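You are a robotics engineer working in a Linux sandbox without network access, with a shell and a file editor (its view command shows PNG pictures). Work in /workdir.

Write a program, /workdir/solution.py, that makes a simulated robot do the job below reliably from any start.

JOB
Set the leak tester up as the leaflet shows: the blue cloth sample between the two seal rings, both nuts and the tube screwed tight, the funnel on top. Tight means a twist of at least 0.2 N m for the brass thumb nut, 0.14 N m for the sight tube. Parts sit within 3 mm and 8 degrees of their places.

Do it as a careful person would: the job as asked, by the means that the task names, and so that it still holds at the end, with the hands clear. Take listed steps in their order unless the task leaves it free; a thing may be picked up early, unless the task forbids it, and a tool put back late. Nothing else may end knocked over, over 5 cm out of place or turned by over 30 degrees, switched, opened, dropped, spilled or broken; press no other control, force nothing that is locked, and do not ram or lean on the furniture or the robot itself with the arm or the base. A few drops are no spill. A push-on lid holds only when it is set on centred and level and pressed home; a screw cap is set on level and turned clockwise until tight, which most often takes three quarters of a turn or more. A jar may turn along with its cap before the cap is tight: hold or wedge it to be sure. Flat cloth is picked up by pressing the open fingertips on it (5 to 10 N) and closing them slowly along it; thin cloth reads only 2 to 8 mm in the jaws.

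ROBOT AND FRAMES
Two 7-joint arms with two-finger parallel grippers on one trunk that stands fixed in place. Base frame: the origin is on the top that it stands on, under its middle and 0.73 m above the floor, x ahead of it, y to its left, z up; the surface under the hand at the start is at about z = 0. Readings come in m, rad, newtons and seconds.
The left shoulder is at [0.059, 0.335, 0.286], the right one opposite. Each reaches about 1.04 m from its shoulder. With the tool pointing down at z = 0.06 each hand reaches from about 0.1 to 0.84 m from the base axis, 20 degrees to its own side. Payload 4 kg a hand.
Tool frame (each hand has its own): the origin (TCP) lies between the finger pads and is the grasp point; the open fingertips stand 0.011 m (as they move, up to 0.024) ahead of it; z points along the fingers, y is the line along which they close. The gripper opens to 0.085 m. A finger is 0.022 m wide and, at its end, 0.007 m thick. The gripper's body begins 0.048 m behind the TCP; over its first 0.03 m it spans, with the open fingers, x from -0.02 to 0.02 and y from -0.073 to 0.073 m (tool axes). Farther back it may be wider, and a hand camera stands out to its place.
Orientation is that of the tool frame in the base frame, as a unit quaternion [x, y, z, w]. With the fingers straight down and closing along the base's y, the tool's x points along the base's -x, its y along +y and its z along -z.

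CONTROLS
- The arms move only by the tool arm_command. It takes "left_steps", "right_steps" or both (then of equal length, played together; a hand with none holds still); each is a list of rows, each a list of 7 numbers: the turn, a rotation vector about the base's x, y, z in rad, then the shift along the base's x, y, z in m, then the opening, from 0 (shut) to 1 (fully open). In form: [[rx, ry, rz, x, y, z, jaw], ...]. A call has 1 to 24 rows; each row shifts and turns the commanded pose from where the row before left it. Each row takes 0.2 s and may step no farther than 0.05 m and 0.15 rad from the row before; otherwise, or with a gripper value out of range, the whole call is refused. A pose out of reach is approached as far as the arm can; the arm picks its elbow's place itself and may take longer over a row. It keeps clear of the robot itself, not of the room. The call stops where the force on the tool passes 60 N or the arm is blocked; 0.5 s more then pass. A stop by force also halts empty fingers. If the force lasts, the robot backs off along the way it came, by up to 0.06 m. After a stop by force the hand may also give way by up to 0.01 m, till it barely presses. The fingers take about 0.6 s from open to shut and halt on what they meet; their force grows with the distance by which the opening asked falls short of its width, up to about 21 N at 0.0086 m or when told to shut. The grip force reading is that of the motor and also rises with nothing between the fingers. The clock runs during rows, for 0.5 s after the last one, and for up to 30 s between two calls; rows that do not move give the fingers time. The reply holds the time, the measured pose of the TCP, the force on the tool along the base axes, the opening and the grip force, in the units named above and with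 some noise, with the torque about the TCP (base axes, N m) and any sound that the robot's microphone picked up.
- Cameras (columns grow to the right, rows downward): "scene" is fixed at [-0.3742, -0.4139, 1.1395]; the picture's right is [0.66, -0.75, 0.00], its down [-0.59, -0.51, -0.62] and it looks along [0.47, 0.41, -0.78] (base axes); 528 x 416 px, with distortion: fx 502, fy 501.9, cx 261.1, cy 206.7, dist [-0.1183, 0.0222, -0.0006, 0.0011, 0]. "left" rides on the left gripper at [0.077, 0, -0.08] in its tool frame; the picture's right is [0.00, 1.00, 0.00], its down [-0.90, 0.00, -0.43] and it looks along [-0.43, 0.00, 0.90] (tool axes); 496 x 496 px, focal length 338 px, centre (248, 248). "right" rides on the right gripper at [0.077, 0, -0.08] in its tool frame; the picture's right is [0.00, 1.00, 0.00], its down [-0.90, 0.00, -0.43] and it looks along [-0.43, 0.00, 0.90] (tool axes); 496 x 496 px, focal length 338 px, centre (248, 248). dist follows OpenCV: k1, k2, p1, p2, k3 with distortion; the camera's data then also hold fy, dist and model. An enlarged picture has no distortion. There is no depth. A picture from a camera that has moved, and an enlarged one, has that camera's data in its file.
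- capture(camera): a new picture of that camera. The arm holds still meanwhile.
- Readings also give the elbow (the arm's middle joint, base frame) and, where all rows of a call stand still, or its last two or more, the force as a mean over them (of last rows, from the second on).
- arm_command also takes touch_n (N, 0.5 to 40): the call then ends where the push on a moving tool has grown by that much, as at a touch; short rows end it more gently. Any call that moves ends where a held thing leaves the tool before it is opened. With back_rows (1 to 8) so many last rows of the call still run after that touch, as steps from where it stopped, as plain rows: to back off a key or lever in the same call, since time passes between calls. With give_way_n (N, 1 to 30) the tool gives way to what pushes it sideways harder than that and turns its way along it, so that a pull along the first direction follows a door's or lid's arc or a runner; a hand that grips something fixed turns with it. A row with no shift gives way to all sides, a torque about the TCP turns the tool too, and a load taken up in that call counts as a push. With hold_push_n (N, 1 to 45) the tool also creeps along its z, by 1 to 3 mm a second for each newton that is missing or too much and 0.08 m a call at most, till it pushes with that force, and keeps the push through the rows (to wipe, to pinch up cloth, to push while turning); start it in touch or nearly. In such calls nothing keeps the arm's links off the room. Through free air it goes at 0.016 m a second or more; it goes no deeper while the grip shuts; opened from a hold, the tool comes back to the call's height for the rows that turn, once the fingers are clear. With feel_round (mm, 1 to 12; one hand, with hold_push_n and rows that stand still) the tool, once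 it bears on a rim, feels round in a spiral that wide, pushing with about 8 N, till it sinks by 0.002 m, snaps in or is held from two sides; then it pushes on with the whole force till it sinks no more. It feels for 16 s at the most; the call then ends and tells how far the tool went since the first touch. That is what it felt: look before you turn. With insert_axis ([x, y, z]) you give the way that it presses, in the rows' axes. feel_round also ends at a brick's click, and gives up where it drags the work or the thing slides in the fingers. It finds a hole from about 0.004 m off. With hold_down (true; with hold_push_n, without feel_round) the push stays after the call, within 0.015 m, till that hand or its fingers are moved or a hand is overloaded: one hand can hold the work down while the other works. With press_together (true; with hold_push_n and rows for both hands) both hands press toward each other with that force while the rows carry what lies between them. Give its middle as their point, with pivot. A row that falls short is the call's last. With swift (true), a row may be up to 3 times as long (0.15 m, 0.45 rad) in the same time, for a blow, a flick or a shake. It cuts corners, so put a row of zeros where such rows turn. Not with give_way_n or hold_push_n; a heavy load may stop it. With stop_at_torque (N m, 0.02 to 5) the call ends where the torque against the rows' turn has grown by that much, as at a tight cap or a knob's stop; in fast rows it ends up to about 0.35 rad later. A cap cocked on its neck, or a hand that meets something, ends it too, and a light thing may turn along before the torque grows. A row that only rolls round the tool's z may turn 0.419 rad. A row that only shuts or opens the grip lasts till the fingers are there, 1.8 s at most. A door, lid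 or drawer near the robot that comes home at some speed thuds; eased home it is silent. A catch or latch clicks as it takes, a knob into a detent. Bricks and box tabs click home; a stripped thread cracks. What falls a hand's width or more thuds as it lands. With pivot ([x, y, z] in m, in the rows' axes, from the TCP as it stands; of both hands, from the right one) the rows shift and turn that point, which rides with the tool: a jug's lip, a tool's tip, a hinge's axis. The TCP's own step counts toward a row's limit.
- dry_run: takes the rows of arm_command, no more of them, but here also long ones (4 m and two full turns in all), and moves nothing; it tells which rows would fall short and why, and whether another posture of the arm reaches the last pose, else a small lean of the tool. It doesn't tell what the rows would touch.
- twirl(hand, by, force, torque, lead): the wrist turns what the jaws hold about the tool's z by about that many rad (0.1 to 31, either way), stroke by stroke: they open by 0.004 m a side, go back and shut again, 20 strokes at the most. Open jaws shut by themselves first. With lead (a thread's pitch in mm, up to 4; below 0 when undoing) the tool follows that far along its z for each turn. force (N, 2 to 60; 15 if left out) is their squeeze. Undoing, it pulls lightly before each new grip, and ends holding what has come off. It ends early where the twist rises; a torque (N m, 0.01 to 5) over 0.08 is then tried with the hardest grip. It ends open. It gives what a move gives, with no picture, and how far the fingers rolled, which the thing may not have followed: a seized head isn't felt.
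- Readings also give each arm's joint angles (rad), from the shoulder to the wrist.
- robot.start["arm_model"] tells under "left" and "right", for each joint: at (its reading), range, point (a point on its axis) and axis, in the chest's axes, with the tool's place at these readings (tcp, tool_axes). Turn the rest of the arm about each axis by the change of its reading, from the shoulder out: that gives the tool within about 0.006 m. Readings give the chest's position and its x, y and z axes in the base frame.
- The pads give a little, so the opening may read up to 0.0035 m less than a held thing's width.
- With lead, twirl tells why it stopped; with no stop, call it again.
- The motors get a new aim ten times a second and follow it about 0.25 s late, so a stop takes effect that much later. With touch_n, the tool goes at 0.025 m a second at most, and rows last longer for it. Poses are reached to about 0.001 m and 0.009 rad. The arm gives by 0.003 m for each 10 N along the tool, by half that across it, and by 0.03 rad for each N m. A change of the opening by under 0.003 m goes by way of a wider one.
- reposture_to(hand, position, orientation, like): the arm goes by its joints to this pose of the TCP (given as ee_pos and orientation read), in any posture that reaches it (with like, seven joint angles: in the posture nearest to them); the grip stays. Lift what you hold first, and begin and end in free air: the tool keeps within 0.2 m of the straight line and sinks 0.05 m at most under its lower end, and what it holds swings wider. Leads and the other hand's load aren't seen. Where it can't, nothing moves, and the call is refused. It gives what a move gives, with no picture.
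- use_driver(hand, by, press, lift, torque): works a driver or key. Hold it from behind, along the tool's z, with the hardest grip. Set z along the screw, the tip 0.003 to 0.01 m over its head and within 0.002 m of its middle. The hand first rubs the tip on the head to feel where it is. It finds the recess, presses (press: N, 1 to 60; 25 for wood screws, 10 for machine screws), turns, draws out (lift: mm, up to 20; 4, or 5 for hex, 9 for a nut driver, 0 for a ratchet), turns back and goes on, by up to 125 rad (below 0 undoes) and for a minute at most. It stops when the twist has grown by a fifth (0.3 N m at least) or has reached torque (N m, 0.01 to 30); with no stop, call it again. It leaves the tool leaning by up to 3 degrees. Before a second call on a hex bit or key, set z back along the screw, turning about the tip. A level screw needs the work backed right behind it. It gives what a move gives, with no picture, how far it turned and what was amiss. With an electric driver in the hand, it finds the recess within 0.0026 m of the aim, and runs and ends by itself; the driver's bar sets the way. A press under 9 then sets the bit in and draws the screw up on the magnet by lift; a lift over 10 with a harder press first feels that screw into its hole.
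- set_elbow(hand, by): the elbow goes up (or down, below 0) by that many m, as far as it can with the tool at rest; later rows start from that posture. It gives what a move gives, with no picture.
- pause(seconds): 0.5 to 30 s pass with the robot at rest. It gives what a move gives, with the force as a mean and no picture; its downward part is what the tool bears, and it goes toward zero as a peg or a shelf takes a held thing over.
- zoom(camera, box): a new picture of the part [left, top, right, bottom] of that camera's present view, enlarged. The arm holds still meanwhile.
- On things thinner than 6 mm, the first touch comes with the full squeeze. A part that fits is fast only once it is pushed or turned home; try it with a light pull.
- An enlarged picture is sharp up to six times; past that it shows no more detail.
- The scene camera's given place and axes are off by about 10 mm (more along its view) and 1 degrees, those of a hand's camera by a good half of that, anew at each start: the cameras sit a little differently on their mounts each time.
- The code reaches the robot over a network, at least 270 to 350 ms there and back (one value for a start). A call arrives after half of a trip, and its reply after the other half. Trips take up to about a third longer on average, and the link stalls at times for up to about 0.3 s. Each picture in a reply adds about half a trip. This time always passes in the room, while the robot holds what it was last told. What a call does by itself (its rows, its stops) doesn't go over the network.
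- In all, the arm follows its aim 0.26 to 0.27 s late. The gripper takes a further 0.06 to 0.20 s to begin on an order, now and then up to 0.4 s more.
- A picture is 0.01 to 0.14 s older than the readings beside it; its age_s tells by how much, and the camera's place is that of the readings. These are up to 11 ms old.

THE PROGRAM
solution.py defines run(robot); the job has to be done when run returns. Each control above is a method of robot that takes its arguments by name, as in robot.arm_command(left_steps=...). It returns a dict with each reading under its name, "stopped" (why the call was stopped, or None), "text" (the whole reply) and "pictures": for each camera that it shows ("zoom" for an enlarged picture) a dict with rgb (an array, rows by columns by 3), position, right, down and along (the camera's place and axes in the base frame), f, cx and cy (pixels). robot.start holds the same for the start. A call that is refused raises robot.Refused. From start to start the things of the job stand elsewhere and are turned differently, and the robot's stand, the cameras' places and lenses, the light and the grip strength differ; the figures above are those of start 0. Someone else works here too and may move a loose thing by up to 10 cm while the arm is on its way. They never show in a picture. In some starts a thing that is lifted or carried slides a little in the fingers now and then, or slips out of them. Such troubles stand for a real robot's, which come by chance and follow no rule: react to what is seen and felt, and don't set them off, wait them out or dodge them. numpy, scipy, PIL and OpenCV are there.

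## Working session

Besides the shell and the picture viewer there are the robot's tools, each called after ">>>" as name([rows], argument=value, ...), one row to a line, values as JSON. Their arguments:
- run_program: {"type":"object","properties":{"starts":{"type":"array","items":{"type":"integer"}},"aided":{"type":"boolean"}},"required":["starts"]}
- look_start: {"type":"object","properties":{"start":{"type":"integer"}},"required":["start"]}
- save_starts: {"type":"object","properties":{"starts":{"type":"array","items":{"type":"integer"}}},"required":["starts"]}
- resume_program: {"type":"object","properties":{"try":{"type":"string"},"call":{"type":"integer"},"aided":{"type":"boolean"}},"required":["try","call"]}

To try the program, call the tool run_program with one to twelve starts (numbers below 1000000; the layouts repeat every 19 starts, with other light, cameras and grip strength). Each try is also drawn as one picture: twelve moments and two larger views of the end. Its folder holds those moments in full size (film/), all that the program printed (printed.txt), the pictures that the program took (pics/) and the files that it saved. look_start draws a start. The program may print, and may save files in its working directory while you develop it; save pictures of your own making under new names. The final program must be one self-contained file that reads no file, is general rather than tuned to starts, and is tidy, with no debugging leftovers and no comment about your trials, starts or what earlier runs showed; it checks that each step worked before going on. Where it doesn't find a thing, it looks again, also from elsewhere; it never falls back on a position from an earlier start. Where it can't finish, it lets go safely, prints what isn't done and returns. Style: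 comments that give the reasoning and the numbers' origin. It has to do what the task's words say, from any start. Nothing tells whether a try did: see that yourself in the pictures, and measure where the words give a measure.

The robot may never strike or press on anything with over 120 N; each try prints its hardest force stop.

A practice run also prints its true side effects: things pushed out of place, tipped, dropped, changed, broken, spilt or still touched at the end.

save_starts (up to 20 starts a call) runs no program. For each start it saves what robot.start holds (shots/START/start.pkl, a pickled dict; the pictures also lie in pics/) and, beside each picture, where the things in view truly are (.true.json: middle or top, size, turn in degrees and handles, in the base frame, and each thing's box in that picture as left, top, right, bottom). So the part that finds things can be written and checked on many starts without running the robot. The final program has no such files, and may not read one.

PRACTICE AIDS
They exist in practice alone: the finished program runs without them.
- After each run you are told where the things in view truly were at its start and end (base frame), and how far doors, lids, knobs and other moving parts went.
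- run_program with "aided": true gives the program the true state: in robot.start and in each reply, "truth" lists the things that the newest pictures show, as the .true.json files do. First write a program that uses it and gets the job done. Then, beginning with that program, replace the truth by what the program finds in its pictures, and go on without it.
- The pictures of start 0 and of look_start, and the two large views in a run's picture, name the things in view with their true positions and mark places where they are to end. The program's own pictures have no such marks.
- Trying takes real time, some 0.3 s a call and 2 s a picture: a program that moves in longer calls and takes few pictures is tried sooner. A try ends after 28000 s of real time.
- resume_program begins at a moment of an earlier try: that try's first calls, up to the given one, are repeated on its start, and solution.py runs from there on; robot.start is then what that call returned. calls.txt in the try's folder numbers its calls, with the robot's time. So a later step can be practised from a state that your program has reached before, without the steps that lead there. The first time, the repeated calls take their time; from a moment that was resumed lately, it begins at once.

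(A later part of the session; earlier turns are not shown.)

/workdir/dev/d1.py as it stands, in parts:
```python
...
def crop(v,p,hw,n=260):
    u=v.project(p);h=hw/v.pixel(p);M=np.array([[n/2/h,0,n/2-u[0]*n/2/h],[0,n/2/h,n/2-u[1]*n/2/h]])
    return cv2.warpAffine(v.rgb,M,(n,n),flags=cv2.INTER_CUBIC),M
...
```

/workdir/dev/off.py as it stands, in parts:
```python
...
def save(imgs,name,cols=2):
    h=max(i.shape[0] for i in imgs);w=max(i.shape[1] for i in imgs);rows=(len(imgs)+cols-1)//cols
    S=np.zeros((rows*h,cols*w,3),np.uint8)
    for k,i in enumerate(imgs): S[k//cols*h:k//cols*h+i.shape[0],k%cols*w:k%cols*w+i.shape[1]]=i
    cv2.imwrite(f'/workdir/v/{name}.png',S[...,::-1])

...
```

```bash
cd /workdir; ls; cmp solution.py old/final_022.py && echo same; wc solution.py src/*.py
```

```text
build.py
dev
final.sh
mk.sh
old
pics
pr.sh
runs
sheet.py
shots
solution.py
src
start0
tab.py
v
same
  1966  12712  99480 solution.py
    15    190   1003 src/0_head.py
   191    953   7058 src/a_geom.py
   108    952   6162 src/b_parts.py
   191   1220   9347 src/c_vision.py
   326   2243  16931 src/d_find.py
   214   1345  11134 src/e_arm.py
   235   1719  12387 src/f_plan.py
   719   4419  38388 src/g_job.py
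     4      3     39 src/h_main.py
  3969  25756 201929 total
```

>>> run_program(starts=[139,140,141,142,143,144])

```text
start 139: the program ran to its end; ended at 2035 s after 741 calls; force stops 0; side effects: none; picture: runs/023_start139/film.png
truly, at the start (base frame, m): tester base middle [0.197, 0.167, 0.049], turned -73.0 degrees; drip cup middle [0.275, 0.348, 0.013], turned 48.0 degrees; spacer post middle [0.355, 0.089, 0.02], turned 26.0 degrees; spacer post middle [0.344, 0.231, 0.02], turned 23.0 degrees; pinned plate middle [0.221, 0.496, 0.011], turned -115.0 degrees; seal ring middle [0.202, -0.083, 0.019], turned -82.0 degrees; seal ring middle [0.222, -0.221, 0.019], turned -82.0 degrees; sample hoop middle [0.212, -0.152, 0.019], turned -82.0 degrees; socket plate middle [0.068, 0.541, 0.011], turned -85.0 degrees; funnel middle [0.295, -0.229, 0.03], turned -162.0 degrees; brass thumb nut middle [0.354, 0.291, 0.007], turned -89.0 degrees; brass thumb nut middle [0.37, 0.348, 0.007], turned -100.0 degrees; sight tube middle [0.321, 0.048, 0.015], turned -178.0 degrees; tester leaflet middle [0.519, 0.13, 0.133], turned -90.0 degrees; parts board middle [0.248, -0.147, 0.014], turned -82.0 degrees
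truly, at the end (base frame, m): tester base middle [0.197, 0.167, 0.049], turned -73.0 degrees; spacer post middle [0.214, 0.109, 0.035], turned 24.0 degrees; pinned plate middle [0.197, 0.167, 0.066], turned -73.0 degrees; sample hoop middle [0.197, 0.168, 0.071], turned -78.0 degrees; socket plate middle [0.196, 0.166, 0.089], turned -73.0 degrees; funnel middle [0.197, 0.166, 0.234], turned -148.0 degrees; brass thumb nut middle [0.214, 0.109, 0.095], turned -115.0 degrees; brass thumb nut middle [0.18, 0.224, 0.095], turned 179.0 degrees; sight tube middle [0.196, 0.166, 0.158], turned 70.0 degrees
pinned plate: the pinned plate stops 11 mm above its place
funnel: the fingers are empty
The leak tester is set up.

start 140: the program ran to its end; ended at 1801 s after 612 calls; force stops 0; side effects: none; picture: runs/023_start140/film.png
truly, at the start (base frame, m): tester base middle [0.304, 0.138, 0.049], turned 123.0 degrees; drip cup middle [0.675, 0.275, 0.013], turned -77.0 degrees; spacer post middle [0.608, 0.184, 0.02], turned 175.0 degrees; spacer post middle [0.544, 0.185, 0.02], turned -135.0 degrees; pinned plate middle [0.596, 0.397, 0.011], turned -147.0 degrees; seal ring middle [0.034, -0.14, 0.019], turned -132.0 degrees; sample hoop middle [0.081, -0.088, 0.019], turned -132.0 degrees; socket plate middle [0.319, 0.46, 0.011], turned -120.0 degrees; funnel middle [0.106, -0.171, 0.034], turned -132.0 degrees; brass thumb nut middle [0.5, 0.13, 0.007], turned -168.0 degrees; brass thumb nut middle [0.528, 0.264, 0.007], turned -133.0 degrees; sight tube middle [0.366, -0.084, 0.015], turned 136.0 degrees; tester leaflet middle [0.518, -0.084, 0.133], turned -134.0 degrees
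truly, at the end (base frame, m): tester base middle [0.303, 0.138, 0.049], turned 123.0 degrees; drip cup middle [0.303, 0.138, 0.028], turned -119.0 degrees; spacer post middle [0.336, 0.088, 0.035], turned 150.0 degrees; spacer post middle [0.271, 0.188, 0.035], turned -102.0 degrees; pinned plate middle [0.303, 0.137, 0.066], turned 123.0 degrees; seal ring middle [0.303, 0.137, 0.066], turned -114.0 degrees; sample hoop middle [0.304, 0.137, 0.071], turned -98.0 degrees; socket plate middle [0.303, 0.138, 0.089], turned 123.0 degrees; funnel middle [0.303, 0.137, 0.234], turned -84.0 degrees; brass thumb nut middle [0.336, 0.088, 0.095], turned 169.0 degrees; brass thumb nut middle [0.271, 0.188, 0.094], turned 56.0 degrees; sight tube middle [0.303, 0.138, 0.158], turned 131.0 degrees; tester leaflet middle [0.518, -0.084, 0.133], turned -134.0 degrees; parts board middle [0.107, -0.113, 0.014], turned -132.0 degrees
The leak tester is set up.

start 141: the program ran to its end; ended at 1730 s after 614 calls; force stops 0; side effects: none; picture: runs/023_start141/film.png
truly, at the start (base frame, m): tester base middle [0.227, 0.062, 0.049], turned 16.0 degrees; drip cup middle [0.137, 0.209, 0.013], turned 97.0 degrees; spacer post middle [0.051, 0.253, 0.02], turned 106.0 degrees; spacer post middle [0.373, 0.217, 0.02], turned 15.0 degrees; pinned plate middle [0.294, 0.332, 0.011], turned -81.0 degrees; seal ring middle [0.211, -0.149, 0.019], turned -103.0 degrees; seal ring middle [0.179, -0.285, 0.019], turned -103.0 degrees; sample hoop middle [0.195, -0.217, 0.019], turned -103.0 degrees; socket plate middle [0.439, 0.469, 0.011], turned -114.0 degrees; funnel middle [0.257, -0.278, 0.034], turned -103.0 degrees; brass thumb nut middle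 [0.383, 0.061, 0.007], turned -157.0 degrees; brass thumb nut middle [0.305, 0.188, 0.007], turned -114.0 degrees; sight tube middle [0.299, -0.151, 0.078], turned -97.0 degrees; tester leaflet middle [0.519, 0.03, 0.133], turned -90.0 degrees; parts board middle [0.231, -0.226, 0.014], turned -103.0 degrees
truly, at the end (base frame, m): tester base middle [0.227, 0.062, 0.049], turned 16.0 degrees; pinned plate middle [0.227, 0.062, 0.066], turned -164.0 degrees; sample hoop middle [0.227, 0.063, 0.071], turned -103.0 degrees; socket plate middle [0.227, 0.063, 0.089], turned -164.0 degrees; funnel middle [0.226, 0.062, 0.234], turned -87.0 degrees; brass thumb nut middle [0.169, 0.045, 0.095], turned 155.0 degrees; brass thumb nut middle [0.285, 0.079, 0.095], turned 170.0 degrees; sight tube middle [0.227, 0.063, 0.158], turned -91.0 degrees; parts board middle [0.231, -0.225, 0.014], turned -103.0 degrees
drip cup: the fingers are empty
spacer post: the right hand finds no way to [0.18 0.18 0.09]
spacer post: the right hand finds no way to [0.2  0.2  0.09]
spacer post: the right hand finds no way to [0.2  0.2  0.09]
spacer post: the right hand finds no way to [0.18 0.18 0.09]
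spacer post: the right hand finds no way to [0.2  0.23 0.09]
The leak tester is set up.

start 142: the program ran to its end; ended at 1584 s after 565 calls; force stops 0; side effects: none; picture: runs/023_start142/film.png
truly, at the start (base frame, m): tester base middle [0.219, 0.086, 0.049], turned 160.0 degrees; drip cup middle [0.155, 0.262, 0.013], turned -8.0 degrees; spacer post middle [0.282, 0.2, 0.02], turned -23.0 degrees; spacer post middle [0.246, 0.262, 0.02], turned 128.0 degrees; pinned plate middle [0.276, 0.393, 0.011], turned -112.0 degrees; seal ring middle [0.298, -0.098, 0.019], turned -99.0 degrees; seal ring middle [0.277, -0.236, 0.019], turned -99.0 degrees; sample hoop middle [0.287, -0.167, 0.019], turned -99.0 degrees; socket plate middle [0.434, 0.409, 0.011], turned -72.0 degrees; funnel middle [0.354, -0.223, 0.034], turned -99.0 degrees; brass thumb nut middle [0.384, 0.183, 0.007], turned -39.0 degrees; brass thumb nut middle [0.339, 0.246, 0.007], turned -176.0 degrees; sight tube middle [0.326, 0.014, 0.015], turned 173.0 degrees; tester leaflet middle [0.526, 0.005, 0.133], turned -90.0 degrees; parts board middle [0.324, -0.172, 0.014], turned -99.0 degrees
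truly, at the end (base frame, m): tester base middle [0.218, 0.086, 0.049], turned 160.0 degrees; drip cup middle [0.218, 0.086, 0.028], turned 24.0 degrees; pinned plate middle [0.219, 0.086, 0.066], turned 160.0 degrees; sample hoop middle [0.219, 0.086, 0.071], turned -119.0 degrees; socket plate middle [0.218, 0.085, 0.089], turned -20.0 degrees; funnel middle [0.218, 0.087, 0.234], turned -43.0 degrees; brass thumb nut middle [0.275, 0.065, 0.095], turned -109.0 degrees; brass thumb nut middle [0.162, 0.106, 0.094], turned 16.0 degrees; sight tube middle [0.218, 0.085, 0.158], turned 82.0 degrees
The leak tester is set up.

start 143: the program ran to its end; ended at 1707 s after 601 calls; force stops 0; side effects: none; picture: runs/023_start143/film.png
truly, at the start (base frame, m): tester base middle [0.349, 0.223, 0.049], turned 76.0 degrees; drip cup middle [0.474, 0.18, 0.013], turned -71.0 degrees; spacer post middle [0.447, 0.505, 0.02], turned 54.0 degrees; spacer post middle [0.205, 0.182, 0.02], turned -153.0 degrees; pinned plate middle [0.178, 0.473, 0.011], turned 44.0 degrees; seal ring middle [0.233, -0.046, 0.019], turned -85.0 degrees; seal ring middle [0.246, -0.185, 0.019], turned -85.0 degrees; sample hoop middle [0.239, -0.116, 0.019], turned -85.0 degrees; socket plate middle [0.301, 0.644, 0.011], turned 23.0 degrees; funnel middle [0.315, -0.187, 0.031], turned -161.0 degrees; brass thumb nut middle [0.375, 0.479, 0.007], turned -166.0 degrees; brass thumb nut middle [0.494, 0.486, 0.007], turned -17.0 degrees; sight tube middle [0.233, 0.078, 0.015], turned -173.0 degrees; parts board middle [0.276, -0.112, 0.014], turned -85.0 degrees; tester leaflet middle [0.619, 0.23, 0.133], turned -90.0 degrees
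truly, at the end (base frame, m): tester base middle [0.348, 0.224, 0.049], turned 76.0 degrees; drip cup middle [0.349, 0.224, 0.028], turned -114.0 degrees; spacer post middle [0.333, 0.165, 0.035], turned -19.0 degrees; pinned plate middle [0.348, 0.224, 0.066], turned -104.0 degrees; sample hoop middle [0.348, 0.225, 0.071], turned -53.0 degrees; socket plate middle [0.348, 0.223, 0.089], turned -104.0 degrees; funnel middle [0.348, 0.223, 0.234], turned -116.0 degrees; brass thumb nut middle [0.363, 0.282, 0.095], turned 72.0 degrees; brass thumb nut middle [0.334, 0.165, 0.095], turned -160.0 degrees; sight tube middle [0.348, 0.223, 0.158], turned -160.0 degrees; black elastic spool middle [0.33, -0.835, 0.026], turned -90.0 degrees
The leak tester is set up.

start 144: the program ran to its end; ended at 1793 s after 642 calls; force stops 0; side effects: none; picture: runs/023_start144/film.png
truly, at the start (base frame, m): tester base middle [0.233, 0.093, 0.049], turned -98.0 degrees; spacer post middle [0.107, -0.019, 0.02], turned 70.0 degrees; pinned plate middle [0.185, 0.341, 0.011], turned -117.0 degrees; seal ring middle [0.207, -0.093, 0.019], turned -93.0 degrees; seal ring middle [0.201, -0.232, 0.019], turned -93.0 degrees; sample hoop middle [0.204, -0.162, 0.019], turned -93.0 degrees; socket plate middle [0.455, 0.396, 0.011], turned 148.0 degrees; funnel middle [0.276, -0.211, 0.034], turned -93.0 degrees; brass thumb nut middle [0.29, 0.28, 0.007], turned -58.0 degrees; brass thumb nut middle [0.323, 0.334, 0.007], turned -90.0 degrees; sight tube middle [0.28, -0.121, 0.078], turned -93.0 degrees; tester leaflet middle [0.47, 0.065, 0.133], turned -91.0 degrees; parts board middle [0.241, -0.164, 0.014], turned -93.0 degrees
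truly, at the end (base frame, m): tester base middle [0.233, 0.093, 0.049], turned -98.0 degrees; drip cup middle [0.233, 0.094, 0.028], turned -132.0 degrees; spacer post middle [0.224, 0.034, 0.035], turned 108.0 degrees; spacer post middle [0.241, 0.153, 0.035], turned 136.0 degrees; pinned plate middle [0.232, 0.094, 0.066], turned -98.0 degrees; sample hoop middle [0.232, 0.093, 0.071], turned -71.0 degrees; socket plate middle [0.232, 0.093, 0.089], turned 82.0 degrees; funnel middle [0.232, 0.093, 0.234], turned -70.0 degrees; brass thumb nut middle [0.225, 0.034, 0.095], turned 167.0 degrees; brass thumb nut middle [0.241, 0.153, 0.095], turned 133.0 degrees; sight tube middle [0.232, 0.093, 0.158], turned -106.0 degrees
thumb nut: the right hand finds no way to [0.29 0.28 0.08]
The leak tester is set up.
```

View /workdir/runs/023_start139/film.png

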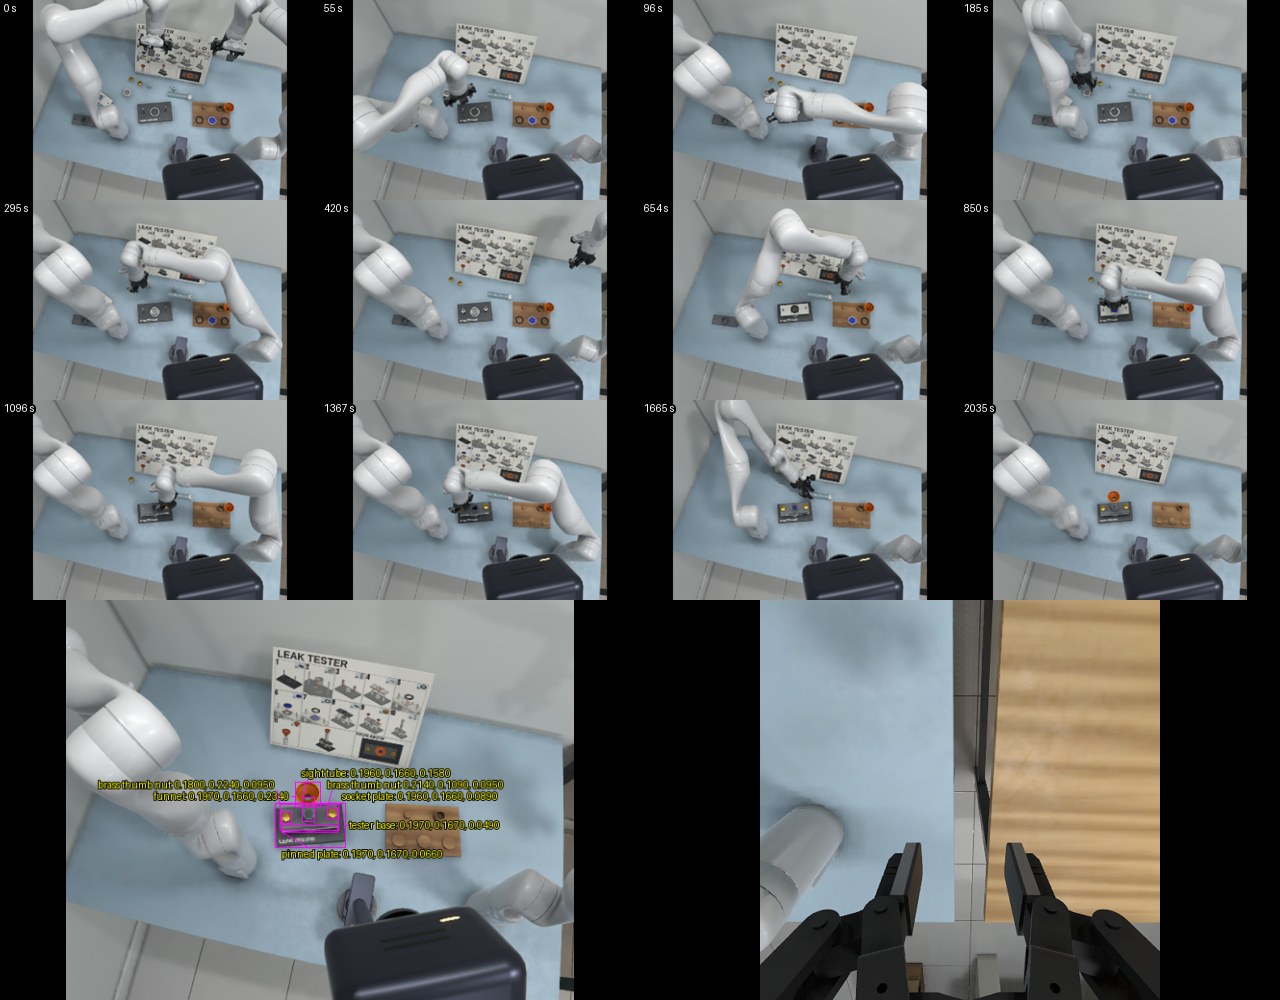

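```bash
cd /workdir; ls runs/023_start139; for s in 139 140 141 142 143 144; do echo == $s; grep -c . runs/023_start$s/calls.txt; grep -i twirl runs/023_start$s/calls.txt | cut -c1-260; done
```

```text
calls.txt
film
film.png
pics
printed.txt
solution.py
== 139
741
497 1096.1 s twirl
498 1161.1 s twirl
500 1213.9 s twirl
553 1366.5 s twirl
555 1432.4 s twirl
557 1498.9 s twirl
558 1512.8 s twirl
579 1573.2 s twirl
598 1623.0 s twirl
656 1817.8 s twirl
658 1863.1 s twirl
== 140
612
427 918.5 s twirl
428 983.0 s twirl
429 1044.6 s twirl
453 1142.4 s twirl
455 1208.4 s twirl
457 1274.7 s twirl
458 1316.5 s twirl
474 1372.1 s twirl
494 1435.0 s twirl
513 1477.4 s twirl
565 1674.1 s twirl
566 1707.7 s twirl
== 141
614
470 1005.8 s twirl
471 1070.3 s twirl
472 1131.5 s twirl
508 1251.5 s twirl
509 1315.2 s twirl
510 1379.4 s twirl
511 1407.6 s twirl
526 1448.6 s twirl
542 1484.3 s twirl
567 1594.0 s twirl
568 1637.1 s twirl
== 142
565
376 791.7 s twirl
378 857.9 s twirl
379 919.3 s twirl
409 1022.2 s twirl
410 1085.9 s twirl
411 1150.7 s twirl
412 1177.0 s twirl
432 1224.6 s twirl
449 1261.0 s twirl
514 1452.8 s twirl
515 1495.8 s twirl
== 143
601
411 878.8 s twirl
413 944.4 s twirl
414 1005.5 s twirl
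441 1107.1 s twirl
442 1171.1 s twirl
444 1237.6 s twirl
445 1261.9 s twirl
465 1337.8 s twirl
488 1383.6 s twirl
548 1562.0 s twirl
549 1605.8 s twirl
== 144
642
491 1038.0 s twirl
492 1102.5 s twirl
494 1155.2 s twirl
533 1288.2 s twirl
534 1352.3 s twirl
535 1418.3 s twirl
536 1431.7 s twirl
549 1513.0 s twirl
568 1551.6 s twirl
601 1668.5 s twirl
602 1711.0 s twirl
```

```bash
cd /workdir; python3 - <<'E'
from PIL import Image
ims=[]
for s in (140,141,142,143,144):
    im=Image.open(f'runs/023_start{s}/film.png').convert('RGB')
    ims.append(im.crop((60,600,580,1000)))
W=520;H=400
o=Image.new('RGB',(W*3,H*2))
for i,im in enumerate(ims): o.paste(im,((i%3)*W,(i//3)*H))
o.save('v/end023.png')
E
```

```text
(no output)
```

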